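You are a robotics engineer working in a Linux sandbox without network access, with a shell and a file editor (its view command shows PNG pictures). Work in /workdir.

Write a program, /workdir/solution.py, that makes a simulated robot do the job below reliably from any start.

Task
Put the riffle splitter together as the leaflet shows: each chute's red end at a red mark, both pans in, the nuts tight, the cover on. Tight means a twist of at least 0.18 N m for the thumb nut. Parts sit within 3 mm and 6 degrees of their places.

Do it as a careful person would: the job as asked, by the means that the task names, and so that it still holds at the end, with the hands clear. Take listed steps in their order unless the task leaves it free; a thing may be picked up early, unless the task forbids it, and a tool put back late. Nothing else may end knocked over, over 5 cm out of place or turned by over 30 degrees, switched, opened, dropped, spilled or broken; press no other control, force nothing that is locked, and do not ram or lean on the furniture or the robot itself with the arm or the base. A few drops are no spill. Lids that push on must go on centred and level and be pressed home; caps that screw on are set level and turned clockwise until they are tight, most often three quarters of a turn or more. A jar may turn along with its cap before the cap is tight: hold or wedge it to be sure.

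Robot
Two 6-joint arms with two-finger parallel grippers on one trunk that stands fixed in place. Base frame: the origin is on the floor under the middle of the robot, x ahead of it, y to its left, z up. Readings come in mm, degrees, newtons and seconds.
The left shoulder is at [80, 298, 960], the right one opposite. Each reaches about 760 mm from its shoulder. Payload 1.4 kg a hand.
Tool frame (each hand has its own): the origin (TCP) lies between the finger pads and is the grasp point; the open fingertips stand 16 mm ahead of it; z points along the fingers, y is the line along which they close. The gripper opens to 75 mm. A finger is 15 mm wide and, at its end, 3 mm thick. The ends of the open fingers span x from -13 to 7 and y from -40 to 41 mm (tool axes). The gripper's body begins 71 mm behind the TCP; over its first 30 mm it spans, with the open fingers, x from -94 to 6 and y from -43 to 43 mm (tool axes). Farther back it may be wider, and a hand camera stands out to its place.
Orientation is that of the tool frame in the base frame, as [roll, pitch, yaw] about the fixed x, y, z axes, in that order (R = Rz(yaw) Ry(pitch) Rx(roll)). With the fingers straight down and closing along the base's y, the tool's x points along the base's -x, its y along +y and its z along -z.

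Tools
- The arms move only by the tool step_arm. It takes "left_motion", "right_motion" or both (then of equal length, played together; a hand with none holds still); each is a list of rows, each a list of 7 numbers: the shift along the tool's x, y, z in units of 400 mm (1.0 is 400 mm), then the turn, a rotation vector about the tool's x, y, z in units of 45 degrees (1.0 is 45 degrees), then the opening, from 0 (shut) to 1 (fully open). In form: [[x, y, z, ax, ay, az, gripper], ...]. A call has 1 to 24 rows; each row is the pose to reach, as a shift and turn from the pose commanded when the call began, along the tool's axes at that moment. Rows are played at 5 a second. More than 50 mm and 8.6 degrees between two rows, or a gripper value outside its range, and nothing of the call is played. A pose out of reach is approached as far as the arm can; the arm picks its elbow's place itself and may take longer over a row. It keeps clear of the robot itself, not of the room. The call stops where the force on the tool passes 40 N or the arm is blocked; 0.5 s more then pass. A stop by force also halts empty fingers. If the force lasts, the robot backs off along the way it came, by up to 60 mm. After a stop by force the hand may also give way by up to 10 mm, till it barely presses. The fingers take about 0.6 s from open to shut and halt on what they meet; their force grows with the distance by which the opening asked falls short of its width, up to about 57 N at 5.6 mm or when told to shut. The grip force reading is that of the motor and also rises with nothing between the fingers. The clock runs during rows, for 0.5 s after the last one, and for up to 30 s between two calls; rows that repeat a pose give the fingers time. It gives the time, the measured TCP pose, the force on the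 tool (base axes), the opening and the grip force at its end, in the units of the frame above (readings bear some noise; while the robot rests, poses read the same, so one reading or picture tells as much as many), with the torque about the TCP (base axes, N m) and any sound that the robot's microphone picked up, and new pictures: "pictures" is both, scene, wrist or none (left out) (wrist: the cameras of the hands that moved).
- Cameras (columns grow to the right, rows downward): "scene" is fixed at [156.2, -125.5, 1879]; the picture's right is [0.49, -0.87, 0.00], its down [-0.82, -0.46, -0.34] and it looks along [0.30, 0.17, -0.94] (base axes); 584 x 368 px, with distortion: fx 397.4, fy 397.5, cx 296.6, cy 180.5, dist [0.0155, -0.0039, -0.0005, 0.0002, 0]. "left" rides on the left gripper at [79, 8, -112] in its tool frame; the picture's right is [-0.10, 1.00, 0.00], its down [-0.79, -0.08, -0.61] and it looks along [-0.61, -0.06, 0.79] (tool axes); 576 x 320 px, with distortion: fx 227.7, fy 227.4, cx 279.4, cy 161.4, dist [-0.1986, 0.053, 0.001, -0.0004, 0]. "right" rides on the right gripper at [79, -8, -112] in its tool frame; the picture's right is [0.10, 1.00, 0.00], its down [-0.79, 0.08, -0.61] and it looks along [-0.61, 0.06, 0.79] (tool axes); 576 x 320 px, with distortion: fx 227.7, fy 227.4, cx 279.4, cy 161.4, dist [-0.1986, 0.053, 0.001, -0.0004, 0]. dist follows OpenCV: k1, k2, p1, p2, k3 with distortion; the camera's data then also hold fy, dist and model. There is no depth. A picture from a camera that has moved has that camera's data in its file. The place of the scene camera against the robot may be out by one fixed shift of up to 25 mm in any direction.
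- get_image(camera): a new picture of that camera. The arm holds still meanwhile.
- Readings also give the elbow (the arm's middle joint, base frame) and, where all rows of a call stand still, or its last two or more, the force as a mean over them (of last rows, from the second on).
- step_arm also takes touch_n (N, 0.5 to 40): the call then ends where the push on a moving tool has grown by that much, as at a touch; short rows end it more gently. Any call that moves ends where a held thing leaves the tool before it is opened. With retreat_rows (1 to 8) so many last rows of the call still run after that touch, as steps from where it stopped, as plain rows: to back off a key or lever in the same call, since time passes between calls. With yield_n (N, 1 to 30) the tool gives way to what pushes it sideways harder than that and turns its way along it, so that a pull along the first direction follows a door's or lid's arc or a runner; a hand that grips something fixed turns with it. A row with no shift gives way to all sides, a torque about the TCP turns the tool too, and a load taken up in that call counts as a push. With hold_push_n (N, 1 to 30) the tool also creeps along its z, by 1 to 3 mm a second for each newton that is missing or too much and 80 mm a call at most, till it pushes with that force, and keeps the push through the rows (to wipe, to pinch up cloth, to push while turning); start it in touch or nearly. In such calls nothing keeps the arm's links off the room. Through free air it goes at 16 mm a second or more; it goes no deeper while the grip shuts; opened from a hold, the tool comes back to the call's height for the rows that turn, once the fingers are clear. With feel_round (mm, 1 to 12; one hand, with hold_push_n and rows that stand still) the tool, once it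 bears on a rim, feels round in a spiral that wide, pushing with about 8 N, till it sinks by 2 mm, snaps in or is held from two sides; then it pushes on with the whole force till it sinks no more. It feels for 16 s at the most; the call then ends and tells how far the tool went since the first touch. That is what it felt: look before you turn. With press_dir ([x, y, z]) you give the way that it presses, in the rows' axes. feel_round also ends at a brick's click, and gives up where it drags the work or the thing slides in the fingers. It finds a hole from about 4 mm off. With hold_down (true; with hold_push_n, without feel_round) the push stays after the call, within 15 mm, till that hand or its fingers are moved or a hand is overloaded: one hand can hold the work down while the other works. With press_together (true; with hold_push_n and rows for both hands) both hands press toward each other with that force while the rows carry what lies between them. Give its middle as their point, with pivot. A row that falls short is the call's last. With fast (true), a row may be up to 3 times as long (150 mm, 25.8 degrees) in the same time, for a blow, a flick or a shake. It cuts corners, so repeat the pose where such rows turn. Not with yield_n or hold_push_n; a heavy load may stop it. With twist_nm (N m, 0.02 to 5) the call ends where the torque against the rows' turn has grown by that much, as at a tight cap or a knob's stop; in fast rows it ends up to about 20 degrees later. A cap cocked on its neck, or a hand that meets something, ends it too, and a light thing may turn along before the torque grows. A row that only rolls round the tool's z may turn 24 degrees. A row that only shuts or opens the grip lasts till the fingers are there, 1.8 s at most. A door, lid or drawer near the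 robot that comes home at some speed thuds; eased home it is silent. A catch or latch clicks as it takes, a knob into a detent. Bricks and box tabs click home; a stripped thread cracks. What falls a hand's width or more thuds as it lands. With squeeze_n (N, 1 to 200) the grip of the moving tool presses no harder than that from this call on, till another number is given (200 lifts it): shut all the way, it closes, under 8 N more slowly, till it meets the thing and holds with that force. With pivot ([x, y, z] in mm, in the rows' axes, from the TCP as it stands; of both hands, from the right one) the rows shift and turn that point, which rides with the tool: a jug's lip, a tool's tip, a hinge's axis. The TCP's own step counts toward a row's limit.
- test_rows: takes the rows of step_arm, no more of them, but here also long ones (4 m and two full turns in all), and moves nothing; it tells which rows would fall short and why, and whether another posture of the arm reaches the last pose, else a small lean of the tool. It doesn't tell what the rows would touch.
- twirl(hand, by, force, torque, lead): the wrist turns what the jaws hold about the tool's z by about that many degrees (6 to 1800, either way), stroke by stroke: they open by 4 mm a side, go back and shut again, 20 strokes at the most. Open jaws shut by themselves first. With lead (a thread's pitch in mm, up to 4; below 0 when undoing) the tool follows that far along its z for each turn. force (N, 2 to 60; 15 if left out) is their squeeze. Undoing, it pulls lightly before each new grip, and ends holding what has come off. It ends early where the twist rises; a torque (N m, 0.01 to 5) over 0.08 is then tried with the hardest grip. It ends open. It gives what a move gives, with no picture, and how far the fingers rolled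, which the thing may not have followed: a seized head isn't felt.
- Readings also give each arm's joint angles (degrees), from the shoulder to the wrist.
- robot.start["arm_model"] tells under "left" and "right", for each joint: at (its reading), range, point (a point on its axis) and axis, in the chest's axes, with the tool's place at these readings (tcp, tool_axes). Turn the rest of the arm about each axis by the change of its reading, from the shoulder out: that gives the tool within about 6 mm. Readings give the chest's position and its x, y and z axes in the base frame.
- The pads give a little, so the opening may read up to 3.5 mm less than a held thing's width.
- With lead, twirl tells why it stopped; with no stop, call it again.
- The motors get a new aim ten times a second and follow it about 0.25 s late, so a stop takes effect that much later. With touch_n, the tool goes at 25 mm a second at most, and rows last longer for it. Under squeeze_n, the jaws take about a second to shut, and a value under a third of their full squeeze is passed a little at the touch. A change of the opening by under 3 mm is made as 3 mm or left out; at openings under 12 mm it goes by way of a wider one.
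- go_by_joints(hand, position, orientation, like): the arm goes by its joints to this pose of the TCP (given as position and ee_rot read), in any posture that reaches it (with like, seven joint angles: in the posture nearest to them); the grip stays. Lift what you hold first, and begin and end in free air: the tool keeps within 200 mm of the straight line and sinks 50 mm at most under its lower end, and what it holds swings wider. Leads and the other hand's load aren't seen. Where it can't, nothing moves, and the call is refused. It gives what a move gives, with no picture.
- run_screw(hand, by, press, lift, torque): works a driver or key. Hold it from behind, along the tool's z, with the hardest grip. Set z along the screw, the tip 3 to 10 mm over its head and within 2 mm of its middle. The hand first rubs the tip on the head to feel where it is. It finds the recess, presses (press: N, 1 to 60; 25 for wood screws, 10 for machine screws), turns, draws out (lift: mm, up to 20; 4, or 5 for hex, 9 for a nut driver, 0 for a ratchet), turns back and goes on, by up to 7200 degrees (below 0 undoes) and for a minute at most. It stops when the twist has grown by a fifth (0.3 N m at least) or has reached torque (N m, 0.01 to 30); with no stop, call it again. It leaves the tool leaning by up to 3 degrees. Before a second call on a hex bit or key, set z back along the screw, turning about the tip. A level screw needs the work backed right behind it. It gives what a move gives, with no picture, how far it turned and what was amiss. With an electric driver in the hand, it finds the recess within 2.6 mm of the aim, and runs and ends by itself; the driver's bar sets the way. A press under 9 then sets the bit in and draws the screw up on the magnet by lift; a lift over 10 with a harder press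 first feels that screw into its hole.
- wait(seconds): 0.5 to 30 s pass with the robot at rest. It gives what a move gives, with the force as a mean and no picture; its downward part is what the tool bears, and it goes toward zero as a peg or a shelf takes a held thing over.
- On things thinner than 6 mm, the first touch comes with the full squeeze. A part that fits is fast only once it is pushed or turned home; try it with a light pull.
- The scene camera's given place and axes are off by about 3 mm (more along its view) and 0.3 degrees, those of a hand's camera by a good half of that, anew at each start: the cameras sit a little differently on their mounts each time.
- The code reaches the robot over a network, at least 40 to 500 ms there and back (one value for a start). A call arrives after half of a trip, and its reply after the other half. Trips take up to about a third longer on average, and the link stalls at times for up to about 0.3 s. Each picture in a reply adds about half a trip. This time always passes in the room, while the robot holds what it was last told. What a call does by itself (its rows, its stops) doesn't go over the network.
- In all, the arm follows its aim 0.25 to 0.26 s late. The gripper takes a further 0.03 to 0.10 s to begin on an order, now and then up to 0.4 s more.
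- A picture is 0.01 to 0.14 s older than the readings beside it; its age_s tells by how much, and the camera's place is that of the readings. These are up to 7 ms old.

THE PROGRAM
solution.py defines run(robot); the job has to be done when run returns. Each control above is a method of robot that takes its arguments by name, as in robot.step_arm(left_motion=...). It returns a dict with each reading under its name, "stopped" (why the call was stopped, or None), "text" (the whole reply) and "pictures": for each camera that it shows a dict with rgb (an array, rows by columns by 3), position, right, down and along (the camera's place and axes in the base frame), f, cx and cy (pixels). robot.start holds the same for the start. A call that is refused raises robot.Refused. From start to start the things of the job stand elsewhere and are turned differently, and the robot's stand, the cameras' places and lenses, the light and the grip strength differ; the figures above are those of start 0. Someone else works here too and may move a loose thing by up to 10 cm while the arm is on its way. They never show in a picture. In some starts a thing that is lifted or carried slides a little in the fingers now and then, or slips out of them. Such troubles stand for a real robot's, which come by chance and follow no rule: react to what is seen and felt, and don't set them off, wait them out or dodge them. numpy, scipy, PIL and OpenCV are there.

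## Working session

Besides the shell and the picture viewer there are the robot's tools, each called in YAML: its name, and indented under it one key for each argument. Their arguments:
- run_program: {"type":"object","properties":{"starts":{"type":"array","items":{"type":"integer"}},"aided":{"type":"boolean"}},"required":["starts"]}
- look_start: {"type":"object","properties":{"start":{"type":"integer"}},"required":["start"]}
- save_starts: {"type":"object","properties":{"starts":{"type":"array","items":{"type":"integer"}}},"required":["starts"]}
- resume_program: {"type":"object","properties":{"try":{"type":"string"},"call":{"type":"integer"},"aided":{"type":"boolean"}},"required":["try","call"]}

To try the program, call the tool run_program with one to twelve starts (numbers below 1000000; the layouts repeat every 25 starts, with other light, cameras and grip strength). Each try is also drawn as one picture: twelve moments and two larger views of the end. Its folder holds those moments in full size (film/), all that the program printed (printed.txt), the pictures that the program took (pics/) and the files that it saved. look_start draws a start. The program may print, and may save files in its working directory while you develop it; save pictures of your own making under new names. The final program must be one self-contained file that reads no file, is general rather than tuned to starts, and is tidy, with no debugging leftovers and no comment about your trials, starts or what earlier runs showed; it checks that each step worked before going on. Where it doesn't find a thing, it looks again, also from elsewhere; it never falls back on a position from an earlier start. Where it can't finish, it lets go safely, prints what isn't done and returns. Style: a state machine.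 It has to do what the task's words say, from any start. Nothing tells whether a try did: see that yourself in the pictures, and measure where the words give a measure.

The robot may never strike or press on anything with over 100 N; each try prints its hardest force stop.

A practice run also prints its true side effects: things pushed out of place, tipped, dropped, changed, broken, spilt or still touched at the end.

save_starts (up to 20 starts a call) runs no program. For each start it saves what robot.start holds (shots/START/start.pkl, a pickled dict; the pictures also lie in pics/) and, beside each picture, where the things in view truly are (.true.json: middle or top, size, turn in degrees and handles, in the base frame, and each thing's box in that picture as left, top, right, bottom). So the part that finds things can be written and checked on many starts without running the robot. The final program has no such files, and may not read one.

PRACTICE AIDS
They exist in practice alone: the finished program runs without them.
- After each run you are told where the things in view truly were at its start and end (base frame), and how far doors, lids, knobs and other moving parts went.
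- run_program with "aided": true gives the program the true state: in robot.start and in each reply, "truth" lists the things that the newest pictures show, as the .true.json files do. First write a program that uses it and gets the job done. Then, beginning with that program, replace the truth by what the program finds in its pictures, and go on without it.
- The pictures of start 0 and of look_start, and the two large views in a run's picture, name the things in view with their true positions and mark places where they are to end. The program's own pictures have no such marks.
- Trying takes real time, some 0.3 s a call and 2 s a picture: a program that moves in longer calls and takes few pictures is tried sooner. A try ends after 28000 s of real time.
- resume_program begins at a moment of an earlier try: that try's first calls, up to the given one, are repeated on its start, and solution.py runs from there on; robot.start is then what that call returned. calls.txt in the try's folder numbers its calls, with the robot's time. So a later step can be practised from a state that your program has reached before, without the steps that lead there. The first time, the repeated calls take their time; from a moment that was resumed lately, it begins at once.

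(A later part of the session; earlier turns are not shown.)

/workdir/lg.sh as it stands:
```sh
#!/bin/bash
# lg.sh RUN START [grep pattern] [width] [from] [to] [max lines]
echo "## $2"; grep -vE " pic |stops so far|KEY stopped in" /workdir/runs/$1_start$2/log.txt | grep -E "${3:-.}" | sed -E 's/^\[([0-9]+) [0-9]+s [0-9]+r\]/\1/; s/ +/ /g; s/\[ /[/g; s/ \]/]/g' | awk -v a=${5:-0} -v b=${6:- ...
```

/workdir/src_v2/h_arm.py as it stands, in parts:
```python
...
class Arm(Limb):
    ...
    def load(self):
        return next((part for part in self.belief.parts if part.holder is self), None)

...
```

```bash
cd /workdir; cat > tp.py <<'E'
import sys,pickle,numpy as np
np.set_printoptions(precision=1,suppress=True,linewidth=200)
def tape(run):
    T=[];f=open(f'/workdir/runs/{run}/tape.pkl','rb')
    while True:
        try:T.append(pickle.load(f))
        except EOFError:return T
if __name__=='__main__':
    T=tape(sys.argv[1]); s=sys.argv[2]
    for n in range(int(sys.argv[3]),int(sys.argv[4])+1):
        r=T[n]
        if s+'_position' in r: print(n,r['clock'],r[s+'_position'],r[s+'_joint angles'],r[s+'_contact_force'],r[s+'_width'],(r['stopped'] or '')[:60])
E
python tp.py 021_start104 left 277 303; cat replay.py
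```

```text
277 743.8 [395.8, 304.5, 831.0] [-13.0, 24.3, 0.0, 112.9, 46.1, 50.8, -93.4] [0.8, -1.0, -3.2] 34.0 
278 749.5 [518.8, 347.6, 824.7] [-6.0, 29.7, 0.0, 108.7, 6.4, 89.1, -2.6] [0.8, 0.3, 2.2] 34.0 
279 752.8 [530.7, 341.2, 815.0] [-5.0, 32.2, 0.0, 108.0, 3.0, 89.3, -2.4] [0.3, 1.5, 2.7] 34.0 
280 755.0 [530.8, 342.3, 816.8] [-5.2, 31.9, 0.0, 108.3, 2.7, 89.1, -2.5] [6.8, 0.8, -2.1] 34.0 
281 757.2 [530.8, 342.8, 817.2] [-5.3, 31.8, 0.0, 108.3, 2.6, 88.9, -2.8] [6.5, 0.1, -1.5] 34.0 
282 760.8 [530.1, 342.2, 799.6] [-5.4, 33.9, 0.0, 109.9, -1.5, 88.4, -2.8] [0.9, -1.1, 1.9] 34.0 
283 763.6 [529.9, 341.9, 797.9] [-5.4, 34.0, 0.0, 110.3, -2.1, 88.3, -2.8] [-0.1, -0.9, 3.9] 34.0 
284 766.0 [528.9, 345.2, 796.9] [-5.9, 34.0, 0.0, 110.6, -2.4, 88.2, -2.8] [0.1, -0.6, 2.4] 34.0 
285 768.2 [527.9, 346.6, 796.1] [-5.9, 34.1, 0.0, 110.8, -2.6, 88.7, -2.8] [-0.5, 0.3, 2.3] 34.0 
286 769.4 [527.9, 346.5, 796.0] [-5.9, 34.1, 0.0, 110.8, -2.6, 88.7, -2.8] [0.1, -0.3, 3.0] 12.9 
287 771.5 [532.3, 347.7, 834.2] [-5.9, 29.7, 0.0, 107.3, 5.0, 88.9, -2.8] [-0.6, -0.6, -4.8] 12.9 
288 776.6 [564.8, -3.8, 929.8] [36.3, 45.1, 0.0, 62.8, 29.3, 114.6, 22.1] [-7.9, 6.7, -2.6] 12.9 
289 779.2 [553.5, 3.7, 896.9] [36.4, 48.3, 0.0, 61.9, 33.4, 114.9, 23.0] [-7.8, 6.5, -1.4] 12.9 
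290 782.8 [573.6, -18.5, 946.6] [36.5, 48.7, 0.0, 53.0, 34.7, 113.3, 23.4] [-4.1, 5.0, -3.6] 12.9 
291 788.4 [564.4, -10.6, 928.1] [36.8, 45.6, 0.0, 62.6, 28.4, 114.5, 22.4] [10.1, -7.2, -0.5] 12.9 
292 789.5 [564.7, -10.3, 929.1] [36.9, 45.6, 0.0, 62.6, 28.4, 114.8, 22.3] [5.4, -2.9, -1.0] 12.9 
293 791.9 [570.3, -15.2, 941.2] [36.9, 45.6, 0.0, 60.9, 28.1, 114.9, 22.6] [6.8, -4.9, 0.5] 12.9 
294 796.9 [564.7, -12.2, 915.8] [37.1, 45.4, 0.0, 66.4, 23.8, 115.2, 22.8] [7.7, -5.4, -0.1] 12.9 
295 802.5 [557.7, -11.5, 907.0] [37.4, 46.6, 0.0, 64.7, 27.4, 115.0, 22.8] [-7.6, 6.7, -1.8] 12.9 
296 804.1 [564.2, -13.0, 922.8] [37.2, 46.5, 0.0, 62.3, 28.2, 115.1, 22.4] [8.3, -7.0, -0.4] 12.9 
297 807.5 [565.8, -9.7, 931.4] [37.0, 45.6, 0.0, 62.2, 28.5, 115.5, 22.3] [8.3, -7.9, 0.5] 12.9 
298 810.9 [566.4, -7.3, 932.1] [36.7, 44.6, 0.0, 64.3, 26.6, 115.5, 22.3] [8.7, -7.7, 0.0] 12.9 
299 813.3 [571.3, -10.5, 940.9] [36.7, 44.6, 0.0, 63.2, 26.1, 115.8, 23.0] [7.7, -6.2, 0.8] 12.9 
300 816.7 [567.7, -9.9, 934.2] [36.7, 44.5, 0.0, 64.3, 26.0, 115.1, 23.3] [8.4, -7.5, -0.5] 12.9 
301 820.9 [566.3, -8.8, 921.3] [36.7, 44.2, 0.0, 67.9, 22.5, 114.8, 22.4] [8.0, -7.6, 0.0] 12.9 
302 826.5 [561.2, -3.6, 909.5] [36.6, 46.0, 0.0, 65.5, 27.0, 115.0, 22.5] [-8.5, 8.4, -2.0] 12.9 
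303 828.0 [569.6, -9.6, 930.9] [36.6, 45.9, 0.0, 62.1, 27.8, 115.2, 22.9] [9.2, -5.5, -0.5] 12.9 
# offline: walks through a run's tape; yields (call number, reply with pictures loaded)
exec(open('/workdir/dev.py').read())
from PIL import Image
def note(*a): print(*[np.round(x,2) if isinstance(x,(np.ndarray,float)) else x for x in a])
def snap(*a): pass
def tape(run):
    d=glob.glob(f'/workdir/runs/{run}')[0]; f=open(d+'/tape.pkl','rb'); out=[]
    files=sorted(glob.glob(d+'/pics/*.png'),key=lambda p:int(os.path.basename(p).split('_')[0]))
    by=defaultdict(list)
    for p in files: by[os.path.basename(p)[:-4].split('_')[1]].append(p)
    while True:
        try: out.append(pickle.load(f))
        except EOFError: break
    for rep in out:
        for c,p in (rep.get('pictures') or {}).items():
            path=by[c].pop(0) if by[c] else None
            p['path']=path
    return out
def loaded(rep):
    for c,p in (rep.get('pictures') or {}).items():
        if p.get('rgb') is None: p['rgb']=np.array(Image.open(p['path']).convert('RGB'))
    return rep
class Fake:
    def __init__(s,T): s.start=loaded(T[0]); s.Refused=RuntimeError
def head(arm,rep):
    q=joints_for(arm.sign,read_pose(rep,arm.side)); d=q-arm.q
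    arm.heading=np.where(np.abs(d)>.1,np.sign(d),arm.heading); arm.take(loaded(rep))
```

```bash
cd /workdir; python - <<'E'
from tp import *
import glob
for d in sorted(glob.glob('runs/021*')):
    T=tape(d[5:])
    for n,r in enumerate(T):
        ks=[k for k in r if 'out of reach' in k]
        if ks:
            s=ks[0].split()[0]
            print(d[5:],n,ks[0][:12],str(r[ks[0]])[:330]); print('    ',T[n-1].get(s+'_joint angles'),r[s+'_joint angles'],r['stopped'])
T=tape('021_start104'); print(T[241]['text'])
E
```

```text
021_start104 241 left hand ou row 1 (row 1: the arm can't take that pose from this posture; short by 0.0 mm and 4.0 degrees)
     [34.6, 36.0, 0.0, 119.1, -23.3, 115.2, 20.9] [34.8, 36.0, 0.0, 119.1, -23.2, 115.3, 20.8] None
021_start104 1215 left hand ou row 2 (row 2: the arm can't take that pose from this posture; short by 11.0 mm and 3.0 degrees)
     [-0.5, 79.0, 0.0, 16.6, 74.1, 35.9, -80.6] [-0.6, 76.4, 0.0, 16.9, 73.3, 35.8, -80.7] None
021_start105 32 left hand ou row 1 (row 1: the arm can't take that pose from this posture; short by 0.0 mm and 4.0 degrees)
     [14.1, 60.9, 0.0, 57.1, 36.9, 98.0, 6.7] [14.2, 61.1, 0.0, 57.0, 37.1, 98.0, 6.6] None
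021_start105 35 left hand ou row 2 (row 2: the arm can't take that pose from this posture; short by 8.0 mm and 1.0 degrees)
     [13.9, 65.3, 0.0, 33.9, 55.7, 98.1, 6.7] [14.2, 69.8, 0.0, 17.3, 63.0, 98.9, 6.3] None
021_start105 46 left hand ou row 1 (row 1: the arm can't take that pose from this posture; short by 0.0 mm and 4.0 degrees)
     [14.0, 60.5, 0.0, 58.2, 35.8, 97.9, 6.8] [14.1, 60.6, 0.0, 58.1, 36.1, 97.9, 6.7] None
021_start105 67 left hand ou row 5 (row 5: the arm can't take that pose from this posture; short by 41.0 mm and 1.0 degrees)
     [-11.1, 54.4, 0.0, 58.1, 40.8, 82.7, -16.0] [2.9, 72.6, 0.0, 20.7, 62.5, 90.5, -4.6] None
021_start108 871 right hand o row 1 (row 1: the arm can't take that pose from this posture; short by 0.0 mm and 3.0 degrees)
     [35.2, 44.6, 0.0, 56.2, 54.3, 107.9, 32.8] [35.3, 44.7, 0.0, 56.1, 54.4, 108.0, 32.8] None
021_start108 875 right hand o row 3 (row 3: the arm can't take that pose from this posture; short by 16.0 mm and 1.0 degrees)
     [35.0, 51.3, 0.0, 34.5, 69.8, 107.6, 31.6] [35.0, 52.4, 0.0, 17.8, 77.7, 107.3, 31.7] None
021_start114 721 right hand o row 1 (row 1: the arm can't take that pose from this posture; short by 0.0 mm and 3.0 degrees)
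     [18.8, 29.8, 0.0, 92.6, 29.5, 72.4, -27.5] [18.7, 29.9, 0.0, 92.5, 29.6, 72.2, -27.5] None
021_start114 742 right hand o row 1 (row 1: the arm can't take that pose from this posture; short by 0.0 mm and 3.0 degrees)
     [24.1, 28.4, 0.0, 93.8, 31.2, 95.7, 13.5] [24.1, 28.3, 0.0, 93.8, 31.4, 95.6, 13.5] None
021_start114 783 right hand o row 1 (row 1: joint 4 at its end (1 is at the shoulder); short by 6.0 mm and 1.0 degrees)
     None [15.6, 58.0, 0.0, 32.0, 87.5, 55.5, -91.8] None
021_start114 816 right hand o row 1 (row 1: the arm can't take that pose from this posture; short by 0.0 mm and 3.0 degrees)
     [19.0, 30.1, 0.0, 92.3, 29.9, 72.9, -27.2] [18.9, 30.1, 0.0, 92.2, 29.9, 72.8, -27.2] None
021_start114 979 right hand o row 1 (row 1: the arm can't take that pose from this posture; short by 0.0 mm and 3.0 degrees)
     [20.1, 35.3, 0.0, 81.8, 41.2, 76.0, -27.5] [20.0, 35.4, 0.0, 81.8, 41.2, 75.8, -27.4] None
021_start124 864 right hand o row 1 (row 1: the arm can't take that pose from this posture; short by 0.0 mm and 3.0 degrees)
     [29.7, 43.2, 0.0, 61.3, 42.0, 86.8, -1.2] [29.8, 43.3, 0.0, 61.2, 42.2, 86.9, -1.1] None
021_start124 869 right hand o row 15 (row 15: the arm can't take that pose from this posture; short by 4.0 mm and 0.0 degrees)
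     [29.4, 49.8, 0.0, 44.7, 61.4, 86.1, -0.7] [28.9, 61.7, 0.0, 17.0, 76.6, 86.3, -1.4] None
021_start124 884 right hand o row 1 (row 1: the arm can't take that pose from this posture; short by 0.0 mm and 3.0 degrees)
     [30.1, 56.5, 0.0, 34.1, 63.7, 87.7, -2.0] [30.1, 56.9, 0.0, 33.4, 64.1, 87.8, -1.9] None
021_start124 886 right hand o row 1 (row 1: the arm can't take that pose from this posture; short by 16.0 mm and 1.0 degrees)
     [30.2, 56.9, 0.0, 33.5, 64.1, 87.8, -1.9] [30.0, 62.8, 0.0, 17.9, 72.3, 87.8, -2.0] None
021_start124 923 right hand o row 1 (row 1: the arm can't take that pose from this posture; short by 0.0 mm and 4.0 degrees)
     [32.1, 39.2, 0.0, 69.6, 34.2, 98.4, 13.1] [32.1, 39.3, 0.0, 69.5, 34.4, 98.5, 13.1] None
021_start124 934 right hand o row 2 (row 2: the arm can't take that pose from this posture; short by 14.0 mm and 1.0 degrees)
     [31.6, 52.6, 0.0, 36.7, 58.2, 97.3, 13.8] [31.6, 58.6, 0.0, 18.1, 67.1, 97.2, 13.8] None
021_start124 948 right hand o row 1 (row 1: the arm can't take that pose from this posture; short by 0.0 mm and 3.0 degrees)
     [32.1, 46.6, 0.0, 53.8, 48.6, 98.8, 14.4] [32.2, 46.7, 0.0, 53.7, 48.8, 98.8, 14.4] None
021_start124 951 right hand o row 3 (row 3: the arm can't take that pose from this posture; short by 11.0 mm and 1.0 degrees)
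     [31.8, 56.0, 0.0, 22.0, 69.3, 98.6, 14.0] [30.4, 55.7, 0.0, 18.4, 79.5, 97.6, 11.0] None
021_start124 960 right hand o row 1 (row 1: the arm can't take that pose from this posture; short by 0.0 mm and 3.0 degrees)
     [-0.4, 56.8, 0.0, 63.9, 59.4, 64.6, -85.5] [-0.4, 56.9, 0.0, 63.7, 59.6, 64.6, -85.5] None
021_start124 963 right hand o row 3 (row 3: joint 4 at its end (1 is at the shoulder); short by 6.0 mm and 2.0 degrees)
     [3.2, 57.7, 0.0, 34.8, 81.9, 89.8, 6.1] [2.9, 62.4, 0.0, 20.7, 89.6, 87.6, 1.4] None
clock: 654.5
left_position: [484.4, 74.7, 791.7]
left_ee_rot: [179.7, 52.8, 177.3]
left_contact_force: [0.2, 0.2, 0.9]
left_mean force: [0.15, 0.12, -0.01]
left_moment: [-0.04, -0.01, -0.01]
left_width: 15.5
left_gripper_force: 0.0
left_joint angles: [34.8, 36.0, 0.0, 119.1, -23.2, 115.3, 20.8]
left_elbow: [203.9, 200.0, 1173.9]
left hand out of reach, approached as far as the arm can: row 1 (row 1: the arm can't take that pose from this posture; short by 0.0 mm and 4.0 degrees)
right_position: [253.3, -428.5, 1007.2]
right_ee_rot: [-176.7, -0.1, -175.7]
right_contact_force: [1.3, -0.2, -0.3]
right_mean force: [1.42, -0.06, 0.02]
right_moment: [0.03, -0.07, 0.0]
right_width: 5.3
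right_gripper_force: 0.1
right_joint angles: [-26.0, -2.2, 0.0, 100.6, 79.9, 92.9, -30.4]
right_elbow: [69.0, -303.8, 1224.0]
left joints allow a turn about the tool's z of: [140.0, -100.0]
chest position: [-0.0, -0.1, 960.0]
chest axes: [[1.0, 0.0, 0.0], [0.0, 1.0, 0.0], [0.0, 0.0, 1.0]]
stops so far: 1, the hardest at 40 N
```

```bash
cd /workdir; python tp.py 021_start105 left 27 37;  python tp.py 021_start114 right 716 724; python tp.py 021_start124 right 858 870; ./lg.sh 021 105 . 110 25 37; ./lg.sh 021 114 . 110 712 724; ./lg.sh 021 124 . 110 855 870
```

```text
27 103.4 [607.5, 178.6, 800.0] [15.0, 68.3, 0.0, 39.8, 51.2, 100.2, 6.3] [-12.8, 2.7, -1.9] 2.6 
28 109.8 [605.1, 181.2, 791.8] [14.3, 61.3, 0.0, 56.1, 37.7, 98.1, 5.8] [11.6, -3.6, -2.9] 2.6 
29 111.9 [605.2, 181.4, 791.7] [14.2, 61.2, 0.0, 56.3, 37.5, 98.1, 5.7] [11.1, -4.6, -3.1] 2.6 
30 114.3 [605.2, 180.9, 791.4] [14.1, 61.2, 0.0, 56.4, 37.4, 97.7, 6.4] [6.2, -2.1, -4.1] 2.6 
31 115.8 [604.6, 182.0, 790.9] [14.1, 60.9, 0.0, 57.1, 36.9, 98.0, 6.7] [11.5, -2.4, -3.1] 2.6 
32 118.0 [603.9, 180.9, 790.2] [14.2, 61.1, 0.0, 57.0, 37.1, 98.0, 6.6] [0.9, -0.3, 0.0] 15.6 
33 119.2 [603.1, 181.9, 789.7] [14.2, 61.1, 0.0, 56.9, 37.4, 98.0, 6.6] [-0.6, 0.4, -0.1] 2.7 
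34 121.5 [620.9, 179.9, 855.0] [13.9, 65.3, 0.0, 33.9, 55.7, 98.1, 6.7] [-1.0, 1.0, -4.4] 2.7 
35 124.5 [637.8, 175.4, 893.7] [14.2, 69.8, 0.0, 17.3, 63.0, 98.9, 6.3] [-0.9, -0.1, -1.2] 2.7 
36 126.2 [613.8, 184.3, 841.8] [14.1, 68.6, 0.0, 29.8, 59.7, 99.6, 6.5] [-10.0, 2.8, -1.6] 2.7 
37 128.5 [601.6, 187.4, 872.1] [14.2, 61.5, 0.0, 36.9, 59.5, 100.0, 6.9] [1.3, 0.9, -5.8] 2.7 
716 1986.7 [492.2, -119.1, 878.0] [17.2, 33.8, 0.0, 85.9, 39.2, 64.0, -45.3] [-9.1, -0.9, -0.7] 38.1 
717 1988.1 [492.7, -121.2, 878.1] [17.0, 33.9, 0.0, 85.5, 39.7, 64.0, -45.9] [-8.3, -0.1, -0.8] 38.1 
718 1989.5 [494.8, -120.7, 879.9] [17.0, 34.0, 0.0, 85.1, 39.7, 63.9, -46.1] [-8.0, -0.4, -0.2] 38.1 
719 1990.7 [496.0, -121.2, 880.0] [16.9, 34.1, 0.0, 84.9, 39.8, 63.9, -46.4] [-8.9, -1.4, 0.3] 24.8 
720 1992.7 [493.3, -120.1, 879.4] [18.8, 29.8, 0.0, 92.6, 29.5, 72.4, -27.5] [6.9, 0.9, 0.7] 24.1 
721 1994.1 [493.2, -120.2, 879.0] [18.7, 29.9, 0.0, 92.5, 29.6, 72.2, -27.5] [-0.4, 0.1, 0.2] 38.4 
722 1996.1 [493.9, -121.4, 922.9] [18.6, 27.5, 0.0, 86.0, 38.5, 72.3, -27.5] [-0.1, -0.3, -2.5] 38.4 
724 2001.6 [501.8, -119.2, 909.2] [15.2, 51.8, 0.0, 47.0, 82.7, 55.3, -91.6] [-8.1, -2.4, -1.3] 38.4 
858 2282.1 [533.7, -16.6, 933.7] [30.5, 38.5, 0.0, 69.3, 33.5, 88.1, -1.7] [7.5, 5.4, 0.1] 24.6 
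859 2285.6 [524.8, -21.5, 935.8] [30.5, 34.5, 0.0, 76.2, 29.0, 88.1, -1.9] [10.4, 5.6, -0.7] 24.6 
860 2290.5 [530.0, -22.0, 926.2] [29.9, 41.3, 0.0, 64.5, 39.7, 87.2, -1.4] [-9.6, -4.4, -2.4] 24.6 
861 2296.1 [531.4, -18.7, 924.4] [30.0, 44.6, 0.0, 58.6, 44.4, 86.8, -1.1] [-9.3, -7.1, -1.4] 24.6 
862 2301.6 [532.2, -21.1, 925.1] [29.7, 43.6, 0.0, 60.3, 43.1, 86.9, -1.2] [10.6, 5.8, 2.1] 24.6 
863 2303.3 [532.5, -21.1, 925.1] [29.7, 43.2, 0.0, 61.3, 42.0, 86.8, -1.2] [7.7, 6.5, 2.7] 24.6 
864 2305.9 [531.8, -20.2, 924.7] [29.8, 43.3, 0.0, 61.2, 42.2, 86.9, -1.1] [0.3, 0.3, 0.2] 39.4 
865 2307.0 [531.8, -20.2, 924.7] [29.8, 43.3, 0.0, 61.2, 42.2, 86.9, -1.1] [0.0, -0.3, 0.5] 24.6 
866 2309.3 [537.7, -18.5, 976.7] [29.6, 47.3, 0.0, 42.2, 57.0, 86.8, -1.4] [-12.5, -6.1, -7.2] 24.6 
867 2310.9 [536.8, -19.2, 973.7] [29.6, 47.0, 0.0, 43.3, 56.5, 86.7, -1.3] [11.2, 7.0, 1.9] 24.6 
868 2315.1 [515.2, -31.1, 933.7] [29.4, 49.8, 0.0, 44.7, 61.4, 86.1, -0.7] [0.2, 1.6, 5.6] 24.6 
869 2319.7 [529.2, -30.4, 955.6] [28.9, 61.7, 0.0, 17.0, 76.6, 86.3, -1.4] [-3.2, -0.2, -0.8] 24.6 
870 2320.8 [525.2, -33.0, 937.9] [28.9, 59.6, 0.0, 25.0, 73.2, 86.3, -1.8] [4.0, 4.1, 8.6] 24.6 
## 105
27 refit pan 36 0.33 37 0.38
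27 held [0.5 0.2 2.5 0.5 -0.3 1.2] 36 0.33
27 front [0.1 -0.3 -2.9 0.5 -4. -0.2]
29 held [-0.4 0.4 1.9 0.9 0. 0.7] 52 0.52
31 rest [0.9 -0.2 -1.4 0.2 -0.7 0.]
32 KEY left hand out of reach, approached as far as the arm can row 1 (row 1: the arm can't take that pose fro
32 TROUBLE the left arm stopped: out of reach
32 == RECOVER
34 == CHOOSE
34 MOVE pan [622. 88. 80.] left to far pan cost 4.3 lean 30 along 78.0
34 == FIT
35 KEY left hand out of reach, approached as far as the arm can row 2 (row 2: the arm can't take that pose fro
35 TROUBLE the left arm stopped: out of reach
35 == RECOVER
37 == CHOOSE
37 MOVE pan [604. 100. 95.] left to far pan cost 4.6 lean 30 along 78.0
37 == FIT
## 114
715 twist 0 117.7 0.09 38.1 [0.4 0.3 -0.5 0.2 0.2 0.1]
720 twist 45 117.7 0.53 24.1 [1. 1. 0.5 1.1 0.6 2.6]
721 KEY right hand out of reach, approached as far as the arm can row 1 (row 1: the arm can't take that pose f
721 TROUBLE the right arm stopped: out of reach
721 == RECOVER
722 == CHOOSE
722 == CHECK
723 seat right nut [-0.4 -0.3 -5.6 0.6 0.7 -0.] 30 0.93
723 seat right nut [-0.4 -0.3 -5.6 0.6 0.7 -0.] 30 0.93
723 == CHOOSE
723 == TIGHTEN
723 strokes right 32 110 10
## 124
855 held [-1. -1.3 -2.5 -1. 0.3 -0.3] 38 0.79
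855 cover [0.5 0.9 -2.7 0.3 -0. 0.3]
856 held [-1.1 -1.1 -2.5 -0.7 0.4 -0.4] 37 0.84
860 corner [0.5 0.2 -1.9 -0.7 1.6 0.1] 155.47
861 rub (4.5, 8) 0.9 [0.3 0.2 -4.2] [0.7 -2.8 -1.9]
862 rub (4.5, 8) -0.0 [0.7 -2.8 -1.9] [-0.6 -1.1 -2.3]
863 held [-1.3 -1.5 -2.6 -1.3 0.8 0.1] 36 0.69
863 cover [-0.4 -0.1 -1.1 0.2 -0. 0.]
864 KEY right hand out of reach, approached as far as the arm can row 1 (row 1: the arm can't take that pose f
864 TROUBLE the right arm stopped: out of reach
864 == RECOVER
866 == CHOOSE
866 MOVE cover [545. 1. 205.] right to cover cost 0.3 lean 36 along 0.0
866 == FIT
867 held [-1.5 -1.4 -2.5 -0.9 0.8 -0.3] 47 0.74
868 held [-0.6 0. -2.5 2.3 -1.6 -0.5] 69 0.94
869 KEY right hand out of reach, approached as far as the arm can row 15 (row 15: the arm can't take that pose
869 TROUBLE the right arm stopped: out of reach
869 == RECOVER
```

```bash
cd /workdir; python - <<'E'
from tp import *
for run in ('021_start105','021_start114','021_start100'):
    T=tape(run); k=0
    for n in range(1,len(T)-1):
        a,r=T[n-1],T[n]
        for s in ('left','right'):
            if s+'_width' in a and s+'_width' in r and r[s+'_width']>a[s+'_width']+6 and a[s+'_gripper_force']>10:
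                k+=1
                if k<14 or any('out of reach' in x for x in r): print(run[4:],n,s[0],a[s+'_width'],a[s+'_contact_force'],r[s+'_contact_force'],np.subtract(r[s+'_position'],a[s+'_position']),round(r['clock']-a['clock'],1),[x[:20] for x in r if 'reach' in x])
E
```

```text
start105 17 l 0.0 [-11.2, -3.0, -1.2] [0.4, 0.8, 1.9] [ 124.7  -17.8 -109.2] 7.5 []
start105 32 l 2.6 [11.5, -2.4, -3.1] [0.9, -0.3, 0.0] [-0.7 -1.1 -0.7] 2.2 ['left hand out of rea']
start105 46 l 2.7 [8.6, -2.1, -2.7] [-2.5, 0.3, -1.7] [-0.9 -0.3 -0.6] 1.7 ['left hand out of rea']
start105 54 l 2.7 [-0.2, 0.0, 2.7] [-5.1, -1.2, 2.2] [ 0.  -3.6 -1.8] 1.3 []
start105 77 l 2.2 [-3.5, -0.2, 0.5] [-6.0, -1.4, 0.0] [ 0.1 -0.1 -0.1] 1.2 []
start105 139 l 2.6 [-6.7, 2.2, -0.3] [-4.3, 1.0, 1.0] [ 1.7 -1.   0.2] 1.2 []
start105 166 l 0.0 [7.9, -3.4, 0.3] [0.7, 0.1, 2.9] [129.  197.1 -76. ] 4.7 []
start105 191 l 2.6 [-14.6, 6.0, 7.9] [-4.7, 3.9, 1.7] [ 13.2   9.3 -13.1] 1.2 []
start105 385 l 13.3 [-1.4, 1.5, 1.9] [-3.0, 2.8, 1.5] [-0.5 -0.4 -0.5] 1.3 []
start105 559 l 13.3 [1.4, -0.8, 1.3] [-0.8, 0.2, 1.8] [ 0.  -0.1 -0.2] 1.6 []
start105 794 l 12.9 [-1.6, 0.6, 2.0] [-0.6, 0.2, 2.8] [ 0.9 -0.4  0.5] 1.3 []
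start105 805 l 0.0 [-2.6, -0.3, 16.1] [1.1, -0.1, 3.6] [  3.7  -0.4 -17.7] 1.3 []
start105 942 l 13.1 [0.9, -0.9, 2.0] [-0.9, -0.1, 1.7] [-0.1  0.1 -0.1] 1.4 []
start114 17 l 0.0 [-3.6, -0.7, -1.1] [-9.3, 0.4, 1.5] [ 124.6 -195.3  -71.7] 12.6 []
start114 27 l 13.3 [-0.4, 0.7, 5.7] [0.4, -0.1, 0.7] [0.4 0.3 0.4] 1.4 []
start114 50 l 2.7 [10.6, -4.4, -3.6] [9.9, -4.2, -0.6] [ 3.3 -2.3  4.5] 1.0 []
start114 64 l 0.0 [0.1, -0.1, -3.0] [0.4, -0.2, 2.4] [116.2 263.  -88.7] 4.1 []
start114 67 l 0.0 [-12.2, -2.5, -0.5] [1.1, 0.3, 2.4] [  47.8 -102.5  -82.1] 4.4 []
start114 83 l 2.7 [-4.4, 7.3, 1.3] [-3.9, 6.0, 1.0] [4.  1.3 4.4] 1.2 []
start114 100 l 13.3 [-9.0, 5.2, -2.6] [0.5, -0.3, 0.8] [-0.3 -0.7  0.4] 1.4 []
start114 116 l 13.3 [-8.7, 5.7, -2.6] [1.5, -0.9, 0.2] [ 0.  -0.1  0.5] 1.2 []
start114 119 r 0.0 [0.7, -0.1, 0.5] [-4.8, -6.9, -1.1] [ 132.8  487.8 -158.2] 5.7 []
start114 134 r 13.3 [-9.5, -5.4, -2.5] [-9.5, -6.3, -1.5] [0.2 1.4 2.5] 1.0 []
start114 152 l 13.3 [-10.1, 5.9, -1.7] [0.4, -0.1, -0.2] [-0.1 -0.3  0.5] 1.4 []
start114 168 l 13.3 [-8.0, 6.6, -1.5] [-0.1, 0.1, -0.3] [-0.2 -0.3  0.5] 1.4 []
start114 184 l 13.3 [-9.6, 4.1, -1.7] [-0.6, 0.5, -0.1] [-0.1 -0.3  0.5] 1.4 []
start114 721 r 24.1 [6.9, 0.9, 0.7] [-0.4, 0.1, 0.2] [-0.1 -0.1 -0.4] 1.4 ['right hand out of re']
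start114 742 r 21.8 [-9.6, -3.6, 1.5] [0.3, 0.8, -0.2] [-1.   0.   0.2] 1.9 ['right hand out of re']
start114 816 r 24.1 [7.4, 0.5, 1.0] [0.2, 0.4, 0.7] [-0.1 -0.2 -0.4] 1.2 ['right hand out of re']
start114 979 r 24.8 [7.2, 2.0, 1.2] [0.0, -0.2, 0.3] [-0.1 -0.2 -0.3] 1.4 ['right hand out of re']
start100 17 l 0.0 [-7.0, -1.3, -1.6] [0.2, 0.0, 1.7] [ 93.2 -33.3 -96.8] 5.6 []
start100 37 l 2.8 [11.1, -3.1, -2.5] [7.8, -1.8, -1.3] [ 4.2 -1.3  4.5] 1.1 []
start100 67 l 2.6 [-3.6, 4.4, 2.2] [-4.7, 5.3, 1.6] [ 5.6 -1.5  4. ] 1.1 []
start100 85 l 13.3 [-8.2, 2.9, -2.1] [-9.1, 4.1, -1.2] [-1.5  0.2  0.6] 1.0 []
start100 101 l 13.3 [-9.4, 4.9, -2.8] [-6.9, 3.0, -0.5] [-1.9  1.2 -0.4] 1.1 []
start100 118 l 13.3 [-9.6, 5.8, -2.2] [-11.0, 6.9, -2.0] [-2.   0.3  0.2] 1.1 []
start100 135 l 13.1 [-6.8, 6.6, -1.8] [-0.2, 0.7, 0.6] [-0.1 -0.1  0.5] 1.5 []
start100 152 l 13.3 [-8.9, 7.5, -1.6] [-5.6, 4.0, -1.8] [-0.4 -0.3 -0.2] 1.1 []
start100 171 l 13.3 [-6.8, 2.9, -2.5] [-8.8, 4.5, -0.5] [-0.9  0.   0.1] 1.1 []
start100 184 l 13.3 [-9.6, 4.9, -2.8] [-9.6, 5.3, -0.6] [-0.4  0.7  2.1] 1.2 []
start100 200 l 13.2 [-10.3, 6.8, -2.2] [-8.8, 5.9, -2.4] [-1.1  0.6  0.2] 1.5 []
start100 216 l 13.3 [-7.9, 7.0, -2.1] [-8.2, 7.1, -1.2] [-1.9  0.6  0. ] 1.0 []
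start100 232 l 13.2 [-5.9, 6.2, -0.5] [-7.0, 6.3, -1.5] [-0.6 -0.8 -0.2] 1.2 []
```

```bash
cd /workdir; python - <<'E'
from tp import *
import glob
rows=[]
for d in sorted(glob.glob('runs/021*')):
    T=tape(d[5:])
    for n in range(1,len(T)-1):
        a,r,b=T[n-1:n+2]
        for s in ('left','right'):
            if s+'_width' in a and s+'_width' in r and s+'_width' in b and 12<a[s+'_width']<14 and r[s+'_width']>a[s+'_width']+6 and a[s+'_position'][2]>840:
                f0,f1=np.array(a[s+'_contact_force']),np.array(r[s+'_contact_force'])
                rows.append((np.linalg.norm(f1)<2,np.linalg.norm(f0),r['clock']-a['clock'],*np.subtract(b[s+'_position'],a[s+'_position']),int(d[-3:]),n,f0[2]))
rows=np.array(rows)
for k in (0,1):
    x=rows[rows[:,0]==k]; print(k,len(x),x.mean(0),x.std(0)); print(x[:14])
E
```

```text
0 76 [  0.   10.7   1.2  -0.1  -0.3  36.1 107.8 415.9  -1.6] [  0.    2.3   0.2   2.1   1.5   3.6   7.8 426.4   0.8]
[[  0.    8.9   1.   -1.8   1.2  35.3 100.   85.   -2.1]
 [  0.   11.    1.1  -3.1   2.   31.5 100.  101.   -2.8]
 [  0.   11.4   1.1  -3.3   0.9  30.6 100.  118.   -2.2]
 [  0.   11.7   1.1  -0.7   0.4  33.6 100.  152.   -1.6]
 [  0.    7.8   1.1  -1.    1.   36.  100.  171.   -2.5]
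 [  0.   11.1   1.2  -0.5   0.9  38.9 100.  184.   -2.8]
 [  0.   12.5   1.5  -0.6   1.   36.4 100.  200.   -2.2]
 [  0.   10.8   1.   -2.2   1.4  32.2 100.  216.   -2.1]
 [  0.    8.6   1.2   0.7  -0.4  37.4 100.  232.   -0.5]
 [  0.    6.9   1.4   3.1  -2.9  35.8 101.  127.   -0.4]
 [  0.   11.9   1.4  -1.5   0.5  29.6 101.  143.   -2.3]
 [  0.    7.    1.3  -1.1   0.6  24.3 101.  159.   -0.7]
 [  0.   12.6   1.2   1.5  -1.5  39.2 101.  188.   -0.3]
 [  0.   12.3   1.4   0.   -0.6  38.7 101.  272.   -2.8]]
1 35 [  1.   10.3   1.6   0.4   0.4  36.2 111.6 221.9  -1.6] [ 0.   2.2  0.2  1.1  0.6  1.8  7.3 84.9  0.7]
[[  1.    9.6   1.5   0.3   0.8  36.8 100.  135.   -1.8]
 [  1.    8.2   1.5   0.5  -0.3  36.2 102.  136.   -1.5]
 [  1.    5.2   1.5   0.1   0.2  36.5 102.  180.    0.5]
 [  1.    7.5   1.5   0.2  -0.3  35.6 102.  231.   -1.3]
 [  1.    8.    1.5  -0.6   0.2  36.6 102.  311.   -1.5]
 [  1.   10.9   1.3   0.1  -0.4  33.4 106.  237.   -2.7]
 [  1.    9.8   1.3   2.    0.7  37.7 106.  287.   -2. ]
 [  1.    6.1   1.4  -0.3  -0.2  35.6 106.  383.   -1. ]
 [  1.   13.9   1.8   0.3   0.2  37.1 107.  105.   -2. ]
 [  1.   13.3   1.7   0.8   0.3  36.4 107.  127.   -2.1]
 [  1.   11.    1.5  -0.4   1.1  35.6 107.  144.   -0.2]
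 [  1.   12.5   1.5  -0.7   1.   35.4 107.  175.   -1.4]
 [  1.   12.5   1.8   0.5   0.2  37.5 107.  216.   -1.8]
 [  1.   12.    1.8   0.8   1.   37.6 107.  236.   -1.2]]
```

```bash
cd /workdir; for s in 107 123 114; do ./lg.sh 021 $s "twist|STOPPED|TROUBLE|strokes" 120 0 2000 200 | grep -B3 -A1 STOPPED | head -40; done
```

```text
433 twist 18 118.5 0.13 24.6 [-1.8 1.4 -0.8 0.4 -1.2 0.9]
439 twist 18 118.3 0.12 24.6 [1. 1.4 -1. 0.5 -0.3 0.7]
444 twist 18 118.0 0.08 17.9 [12.9 0.9 -6. -0.1 2. -0.7]
449 STOPPED stopped in row 20 (left hand): the held thing left the tool; the commanded pose is now the
449 TROUBLE the left arm stopped: stopped in row 20 (left hand): the held thing left the tool; the commanded pose is now
450 STOPPED stopped in row 1 (left hand): the held thing left the tool; the commanded pose is now the 
450 TROUBLE the left arm stopped: stopped in row 1 (left hand): the held thing left the tool; the commanded pose is now 
595 twist 18 118.8 0.11 24.5 [1.8 0.5 2.4 -0.1 0.5 1.]
599 twist 18 118.6 0.15 24.8 [1.6 0.4 1.5 -0. 0.2 1.1]
604 twist 18 118.3 0.36 24.8 [-0.1 0.4 -1.1 0.3 -0. 2.3]
607 STOPPED stopped in row 5 (right hand): the force on the tool passed its limit at 40 N (the reading
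607 TROUBLE the right arm stopped: stopped in row 5 (right hand): the force on the tool passed its limit at 40 N (the re
--
614 twist 18 118.0 0.26 24.8 [-0.9 0.9 -0.2 1. 0.2 1.6]
619 twist 18 118.2 0.37 24.5 [-0.8 1. 0.2 0.8 0.5 1.8]
623 twist 18 118.0 0.26 24.5 [4.8 0.5 -1.2 0.9 1.4 2.]
627 STOPPED stopped in row 18 (right hand): the held thing left the tool; the commanded pose is now th
627 TROUBLE the right arm stopped: stopped in row 18 (right hand): the held thing left the tool; the commanded pose is n
629 strokes right 32 90 10
636 twist 18 117.7 0.32 24.5 [5.2 0.1 -1.9 0.1 1.4 1.3]
640 STOPPED stopped in row 18 (right hand): the held thing left the tool; the commanded pose is now th
640 TROUBLE the right arm stopped: stopped in row 18 (right hand): the held thing left the tool; the commanded pose is n
--
657 twist 45 117.7 0.26 24.5 [2.3 0.9 -0.4 0.8 0.8 2.]
662 twist 18 117.7 0.16 24.8 [2.6 0.7 0.8 0.6 0.9 1.2]
666 twist 18 117.7 0.17 24.8 [2.7 0.4 0.3 0.7 1. 1.5]
670 STOPPED stopped in row 16 (right hand): the held thing left the tool; the commanded pose is now th
670 TROUBLE the right arm stopped: stopped in row 16 (right hand): the held thing left the tool; the commanded pose is n
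596 twist 18 118.9 0.16 24.5 [0.2 0.5 0.4 0.4 0.3 0.7]
601 twist 18 118.6 0.11 24.8 [-0.5 0.4 -1. 0.6 0.1 0.3]
606 twist 18 118.3 0.15 24.8 [2. 0.2 -0. 1. 0.7 0.5]
611 STOPPED stopped in row 16 (right hand): the held thing left the tool; the commanded pose is now th
611 TROUBLE the right arm stopped: stopped in row 16 (right hand): the held thing left the tool; the commanded pose is n
--
915 twist 18 117.8 0.25 24.8 [-2.5 1.3 2.3 1.1 -0.8 1.4]
922 twist 18 117.8 0.25 24.8 [-1.6 0.7 0.2 1. -0.3 1.3]
929 twist 18 117.8 0.29 24.8 [-2.6 0.6 0.9 1.1 -0.7 1.5]
936 STOPPED stopped in row 22 (right hand): the held thing left the tool; the commanded pose is now th
936 TROUBLE the right arm stopped: stopped in row 22 (right hand): the held thing left the tool; the commanded pose is n
--
987 twist 18 117.5 0.27 24.8 [-0.6 0.4 0.3 1. 0.1 1.6]
994 twist 0 117.6 0.08 37.7 [-0.6 2.1 0.7 -0. -0.2 0.6]
999 twist 45 117.6 0.34 24.8 [-0.6 0.8 1.9 0.9 0.4 1.7]
1007 STOPPED stopped in row 22 (right hand): the held thing left the tool; the commanded pose is now th
1007 TROUBLE the right arm stopped: stopped in row 22 (right hand): the held thing left the tool; the commanded pose is 
```

```bash
cd /workdir; for s in 100 102 106 107 108 110 114 123 101 124; do echo "# $s"; grep -E "twist|strokes|STOPPED" runs/021_start$s/log.txt | sed -E 's/^\[([0-9]+) [0-9]+s [0-9]+r\] +//' | awk '/^strokes/{printf "\n%s: ",$0} /^twist/{printf "%s%s/%s ",($2==18?"":"["$2"]"),$3-100,$4*100} /^STOPPED/{printf "STOP "}' ; echo; done
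```

```text
# 100

strokes left 25 -10 -100: 23.4/8 23.2/6 22.9/10 23.1/8 22.9/9 22.6/10 22.1/10 21.9/10 21.6/10 21.4/10 21.1/10 20.9/10 20.8/9 20.5/6 20.3/6 20/9 19.8/9 19.5/8 18.9/9 18.6/7 18.4/8 18/4 [0]17.6/6 [45]17.6/15 17.6/4 [0]17.2/6 [45]17.2/13 17.2/34 [0]16.9/5 [45]16.9/66 
strokes right 25 110 10: 23.9/7 23.6/12 23.3/9 23.4/8 23.1/11 22.8/11 22.6/9 22.3/8 22/10 21.8/9 21.5/7 21.2/10 20.8/12 20.6/8 20.3/9 19.9/13 19.6/6 19.3/13 19/8 18.7/7 18.4/9 18/25 [0]17.7/5 [45]17.7/52 
# 102

strokes left 25 -10 -130: 23.4/8 23/10 22.7/10 22.7/5 22.3/9 22/13 22/9 21.6/8 21.3/9 20.8/11 20.4/7 20.1/5 20/9 19.7/9 19.3/12 18.7/12 18.4/10 18.1/13 17.8/26 [0]17.6/6 [45]17.6/57 
strokes right 32 90 10: 23.9/8 23.7/12 23.5/8 23.4/7 23.2/10 23/10 22.8/7 22.6/8 22.4/13 22.1/11 21.9/8 21.7/10 21.4/5 21.2/11 21/9 20.8/10 20.6/9 20.4/10 20.1/9 19.9/8 19.7/13 19.5/11 19.3/11 19/7 18.8/11 18.6/12 18.4/11 18.1/32 [0]17.9/2 [45]17.9/43 
# 106

strokes left 25 -10 -110: 23.4/11 23.1/9 22.8/7 22.7/6 22.4/8 22.1/3 22/8 21.7/5 21.4/8 21.1/6 20.8/6 20.5/7 20.2/14 19.9/11 19.7/8 19.4/8 19.1/7 18.8/8 18.6/7 18.3/9 17.9/7 [0]17.5/10 [45]17.5/7 17.5/21 [0]17.3/6 [45]17.3/36 17.3/23 [0]17.2/8 [60]17.2/67 
strokes right 32 90 10: 24.2/12 24/10 23.8/9 23.8/8 23.6/10 23.4/12 23.2/11 23/9 22.8/11 22.5/11 22.3/11 22.1/11 21.8/12 21.6/7 21.4/9 21.2/7 21/12 20.7/11 20.4/10 20.2/8 20/12 19.7/13 19.5/11 19.3/8 19/10 18.8/9 18.6/12 18.2/19 [0]18.1/3 [45]18.1/53 
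# 107

strokes left 32 -10 -100: 23.5/10 23.3/10 23/6 23.3/9 23.1/11 22.8/13 22.6/11 22.4/12 22.1/10 21.7/16 21.5/12 21.2/11 21/14 20.7/13 20.5/10 20.2/12 20/9 19.7/8 19.5/11 19.2/11 19/8 18.8/8 18.5/13 18.3/12 18/8 STOP STOP 
strokes left 32 -10 -100: 17.4/28 17.7/22 17.7/14 17.8/19 17.7/12 17.7/20 17.8/19 17.8/20 17.7/20 17.8/10 17.8/16 17.8/19 17.7/19 17.9/16 17.8/16 17.8/13 17.8/11 17.8/17 17.7/19 [0]17.7/8 [45]17.7/79 
strokes right 25 100 10: 23.2/7 22.9/12 22.7/5 23/10 22.8/11 22.5/11 22.3/11 22/11 21.8/6 21.6/12 21.3/12 21.1/9 20.8/11 20.6/12 20.3/11 20.2/8 19.9/11 19.7/10 19.3/13 19.1/7 18.8/10 18.6/11 18.3/12 17.9/13 [0]17.5/8 [45]17.5/32 17.5/31 [0]17.5/6 [60]17.5/32 17.5/18 [0]17.3/10 [60]17.3/76 
# 108
STOP STOP 
strokes left 25 -10 -110: 23.3/6 23.1/9 22.8/11 22.6/11 22.3/4 22/7 21.8/7 21.5/6 21.2/11 21.1/14 20.8/11 20.6/7 20.3/7 20/9 19.8/8 19.5/8 19.2/8 19/11 18.5/8 18.2/6 17.8/8 [0]17.5/7 [45]17.5/10 17.5/19 [0]17.1/7 [45]17.1/69 
strokes right 32 100 10: 
strokes right 32 100 10: 23.9/11 23.7/12 23.4/11 23.4/13 23.2/13 22.9/16 22.7/11 22.4/14 22.2/9 22/8 21.8/8 21.5/12 21.2/9 21/10 20.7/11 20.5/12 20.2/7 20/14 19.6/10 19.3/10 19.1/15 18.9/11 18.7/12 18.4/14 18.1/33 [0]17.9/6 [45]17.9/61 
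# 110
STOP 
strokes left 25 -10 -120: 23.4/13 23.1/9 22.8/6 23/10 22.6/9 22.3/7 22.2/10 21.8/12 21.5/8 21.2/6 20.9/12 20.6/9 20.3/10 20/7 19.7/10 19.4/7 19.1/8 18.8/11 18.3/9 17.9/21 [0]17.7/9 [45]17.7/52 
# 114

strokes left 32 -10 -90: 23.6/6 23.4/6 23.2/8 23.6/11 23.4/9 23.2/8 23.2/6 22.9/7 22.7/9 22.5/8 22.3/5 22.1/6 21.9/8 21.7/8 21.4/5 21.1/7 20.9/7 20.7/10 20.5/8 20.3/6 20.1/13 20/8 19.7/11 19.5/7 19.2/6 19/7 18.7/14 18.6/18 [0]18.4/8 [45]18.4/39 
strokes right 32 110 10: 24.3/13 24/11 23.8/12 23.8/10 23.5/9 23.2/10 23/12 22.7/12 22.4/10 22.1/7 21.9/13 21.6/12 21.3/14 21.1/13 20.8/9 20.4/18 20.1/13 19.9/13 19.5/9 19.2/14 18.9/16 18.6/11 18.3/15 STOP 
strokes right 32 110 10: 17.9/14 18/14 17.9/14 17.8/14 17.8/19 17.8/16 17.8/19 17.8/17 17.7/20 17.8/17 17.8/20 17.9/16 17.7/21 17.8/23 17.8/21 17.8/22 17.8/20 17.8/21 17.8/20 [0]17.7/9 [45]17.7/53 
strokes right 32 110 10: 17.8/23 17.9/24 17.9/14 
strokes right 32 110 10: 
strokes right 32 110 10: 
strokes right 32 110 10: 
strokes right 32 110 10: 
strokes right 32 110 10: 
strokes right 32 110 10: 
strokes right 32 110 10: 17.8/27 17.8/28 [0]17.7/8 [45]17.7/44 
strokes right 32 110 10: 17.6/20 17.8/26 17.9/12 17.9/26 17.8/14 17.9/31 [0]17.8/8 [45]17.8/33 17.8/25 17.9/32 17.8/30 17.9/24 17.9/30 17.8/9 17.7/11 17.8/25 17.8/25 17.8/29 STOP 
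strokes right 25 110 10: 17.5/29 [0]17.5/7 [45]17.5/23 17.5/34 [0]17.4/5 [60]17.4/32 17.4/36 [0]17.5/8 [60]17.5/41 
strokes right 25 110 10: 17.5/27 [0]17.6/8 [45]17.6/34 STOP 
strokes right 25 110 10: 17.5/24 [0]17.5/4 [45]17.5/38 
# 123

strokes left 40 -10 -110: 23.5/6 23.3/12 23/9 23.2/7 23/8 22.7/11 22.6/9 22.3/8 22/8 21.9/6 21.6/8 21.4/12 21/11 20.7/9 20.4/6 20.1/11 19.8/8 19.5/7 19.3/7 19.1/9 18.8/9 18.6/7 18.3/22 [0]18/10 [45]18/41 
strokes right 25 100 10: 24.2/10 24/13 23.7/14 23.5/11 23.3/13 23/11 22.9/10 22.6/14 22.4/9 22.2/10 21.9/10 21.7/8 21.5/8 21.2/11 21/13 20.7/11 20.4/9 20.2/8 19.9/13 19.7/11 19.4/11 19.1/9 18.8/11 18.6/15 18.3/36 STOP 
strokes right 32 90 10: 18/26 18.2/37 18/26 STOP 
strokes right 32 90 10: 17.7/32 STOP 
strokes right 32 90 10: 17.6/34 [0]17.7/8 [45]17.7/26 17.7/16 17.7/17 STOP 
strokes right 32 90 10: 17.6/15 [0]17.7/6 [45]17.7/38 
# 101
STOP 
strokes left 25 -10 -110: 23.5/8 23.2/9 23/6 22.4/7 22.1/10 21.8/2 21.5/6 21.2/5 20.9/9 20.7/6 20.4/9 20.1/10 19.8/9 19.6/8 19.3/9 18.9/5 18.7/8 18.4/9 18.1/8 17.7/8 [0]17.4/8 [45]17.4/9 17.4/7 [0]16.9/3 [45]16.9/8 16.9/23 [0]16.6/3 [45]16.6/60 
strokes right 32 90 10: 23.5/14 23.3/11 23.1/11 23.5/11 23.3/9 23.1/15 22.9/14 22.7/13 22.5/12 22.3/12 22.1/12 21.9/9 21.7/12 21.5/9 21.3/13 20.9/9 20.7/9 20.5/10 20.3/17 20.1/11 19.9/12 19.6/14 19.4/23 19.1/26 19/39 [0]18.8/9 [45]18.8/38 18.8/25 [0]18.6/9 [60]18.6/42 
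# 124

strokes left 32 -10 -70: 23.2/12 23/12 22.9/9 23.6/12 23.5/9 23.3/11 23.2/12 23.1/10 22.9/8 22.8/7 22.6/11 22.4/11 22.3/9 22.1/7 21.9/8 21.8/8 21.6/10 21.5/11 21.3/8 21.2/11 21/8 20.9/6 20.7/7 20.5/9 20.5/10 20.3/11 20.2/9 19.8/10 19.6/12 19.5/9 19.4/9 19.2/13 19.1/10 18.8/11 18.6/9 18.5/11 18.3/28 [0]18.1/7 [45]18.1/59 
strokes right 25 110 10: 24/9 23.7/11 23.4/12 23.4/5 23.2/5 22.9/12 22.7/12 22.4/8 22.1/14 21.8/9 21.5/12 21.2/9 21/11 20.7/9 20.4/12 20.1/11 19.8/11 19.6/8 19.2/6 18.9/10 18.7/10 18.5/31 [0]18.2/5 [45]18.2/52 
```

```bash
cd /workdir; python tp.py 021_start123 right 598 610; python tp.py 021_start104 left 46 53;  ./lg.sh 021 104 . 120 17 53; grep -h "KEY" runs/021*/log.txt | grep -v "stops so far\|out of reach\|stopped in" | cut -c1-150 | head
```

```text
598 1856.0 [516.5, -207.6, 883.7] [8.5, 47.0, 0.0, 59.5, 75.0, 67.2, -98.6] [-9.0, -0.3, -0.4] 24.8 
599 1860.8 [514.1, -204.8, 889.0] [12.3, 29.0, 0.0, 90.6, 32.6, 90.2, -4.4] [5.5, 1.0, 1.4] 24.8 
600 1862.1 [515.1, -204.3, 888.8] [12.3, 29.0, 0.0, 90.7, 32.2, 90.3, -3.6] [6.3, 0.6, 0.2] 37.8 
601 1867.0 [519.2, -206.2, 883.5] [8.6, 47.0, 0.0, 59.5, 74.2, 67.2, -98.1] [-7.9, -0.5, -0.7] 37.8 
602 1869.4 [517.4, -207.9, 882.0] [8.5, 47.2, 0.0, 59.5, 74.7, 67.5, -98.4] [-9.4, -0.7, -1.4] 37.8 
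603 1871.2 [516.8, -208.7, 881.3] [8.5, 47.6, 0.0, 59.0, 75.4, 67.7, -98.5] [-5.6, -1.0, 0.5] 24.8 
604 1876.1 [513.6, -204.9, 885.5] [12.3, 29.3, 0.0, 90.9, 32.3, 89.9, -5.7] [5.7, 0.4, -0.2] 24.8 
605 1877.3 [511.1, -204.6, 883.4] [12.4, 29.3, 0.0, 91.4, 32.2, 90.2, -3.8] [6.6, 1.3, 0.0] 37.8 
606 1882.2 [518.4, -207.0, 884.4] [8.6, 46.9, 0.0, 59.5, 74.5, 67.4, -98.2] [-8.4, -0.9, -0.1] 37.8 
607 1884.6 [512.2, -207.5, 875.9] [8.3, 46.8, 0.0, 61.8, 73.3, 66.6, -96.2] [-3.2, 0.2, 0.7] 37.8 stopped in row 5 (right hand): the force on the tool passed 
608 1886.9 [512.7, -207.5, 911.9] [8.3, 47.0, 0.0, 53.2, 81.8, 66.6, -96.7] [-10.1, -1.0, -2.2] 37.8 
610 1890.5 [514.3, -214.6, 906.6] [5.1, 43.3, 0.0, 61.7, 73.8, 60.1, -92.1] [7.3, 0.1, 1.5] 37.8 
46 137.9 [494.0, 76.0, 785.6] [29.1, 45.9, 0.0, 86.4, 24.4, 100.6, 21.2] [-10.1, 1.3, 3.6] 2.6 
47 140.1 [493.9, 76.0, 785.5] [29.1, 45.9, 0.0, 86.5, 24.4, 100.6, 21.1] [-7.0, -0.7, 5.3] 2.6 
48 141.7 [494.0, 76.1, 785.4] [29.0, 46.0, 0.0, 86.4, 24.4, 100.5, 21.0] [-9.5, 1.1, 6.0] 2.6 
49 143.2 [494.1, 76.1, 785.4] [29.0, 46.0, 0.0, 86.4, 24.4, 100.5, 21.0] [-11.9, 2.1, 7.0] 2.6 
50 144.8 [494.1, 76.2, 785.3] [29.0, 46.0, 0.0, 86.4, 24.4, 100.5, 20.9] [-12.0, 2.2, 6.5] 2.6 
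51 146.4 [494.2, 76.2, 785.2] [29.0, 46.0, 0.0, 86.4, 24.4, 100.4, 20.8] [-13.1, 2.3, 6.7] 2.6 
52 147.4 [501.4, 74.7, 784.8] [28.9, 46.4, 0.0, 86.4, 22.3, 100.5, 19.0] [-3.0, 1.6, 2.3] 15.8 stopped in row 1 (left hand): the force on the tool passed i
53 148.6 [501.0, 74.9, 784.8] [28.9, 46.3, 0.0, 86.4, 22.5, 100.9, 20.6] [-2.2, 1.0, 0.7] 2.6 
## 104
21 take [1.6 -0.4 -2. 0. -0. 0.3] width 2.6 129 0.72
22 held [-3.3 -0.2 1.2 -0.1 0.2 -0.4] 128 0.75
22 == FIT
23 held [-4.6 0.7 1.9 0.5 0.2 1.1] 136 0.81
24 held [-5. 0.5 2.2 0.3 0.3 0.7] 137 0.86
26 held [-4.1 0.5 2. 0.4 0.2 0.8] 132 0.89
26 front [0.4 0.5 -1.7 0.3 0.6 -0.3]
28 held [-4.4 0.5 2. 0.3 0.3 1.] 115 0.77
33 rest [3. 1.2 -3.4 -0.2 -3.7 0.1]
34 held [-3.4 0.8 1.8 0.5 0.2 1.6] 100 0.79
39 rest [2.3 0.6 -3. -0.5 -3.7 -0.2]
40 held [-2.9 0.9 1.8 0.5 0.1 1.9] 99 0.86
45 rest [2.3 0.5 -3.1 -0.5 -3.8 -0.3]
46 held [-2.8 1. 1.8 0.6 0.2 2.3] 116 0.85
51 rest [2.6 0.4 -3. -0.6 -3.9 -0.3]
52 STOPPED stopped in row 1 (left hand): the force on the tool passed its limit at 40 N (the readings
52 TROUBLE the left arm stopped: stopped in row 1 (left hand): the force on the tool passed its limit at 40 N (the readi
52 == RECOVER
```

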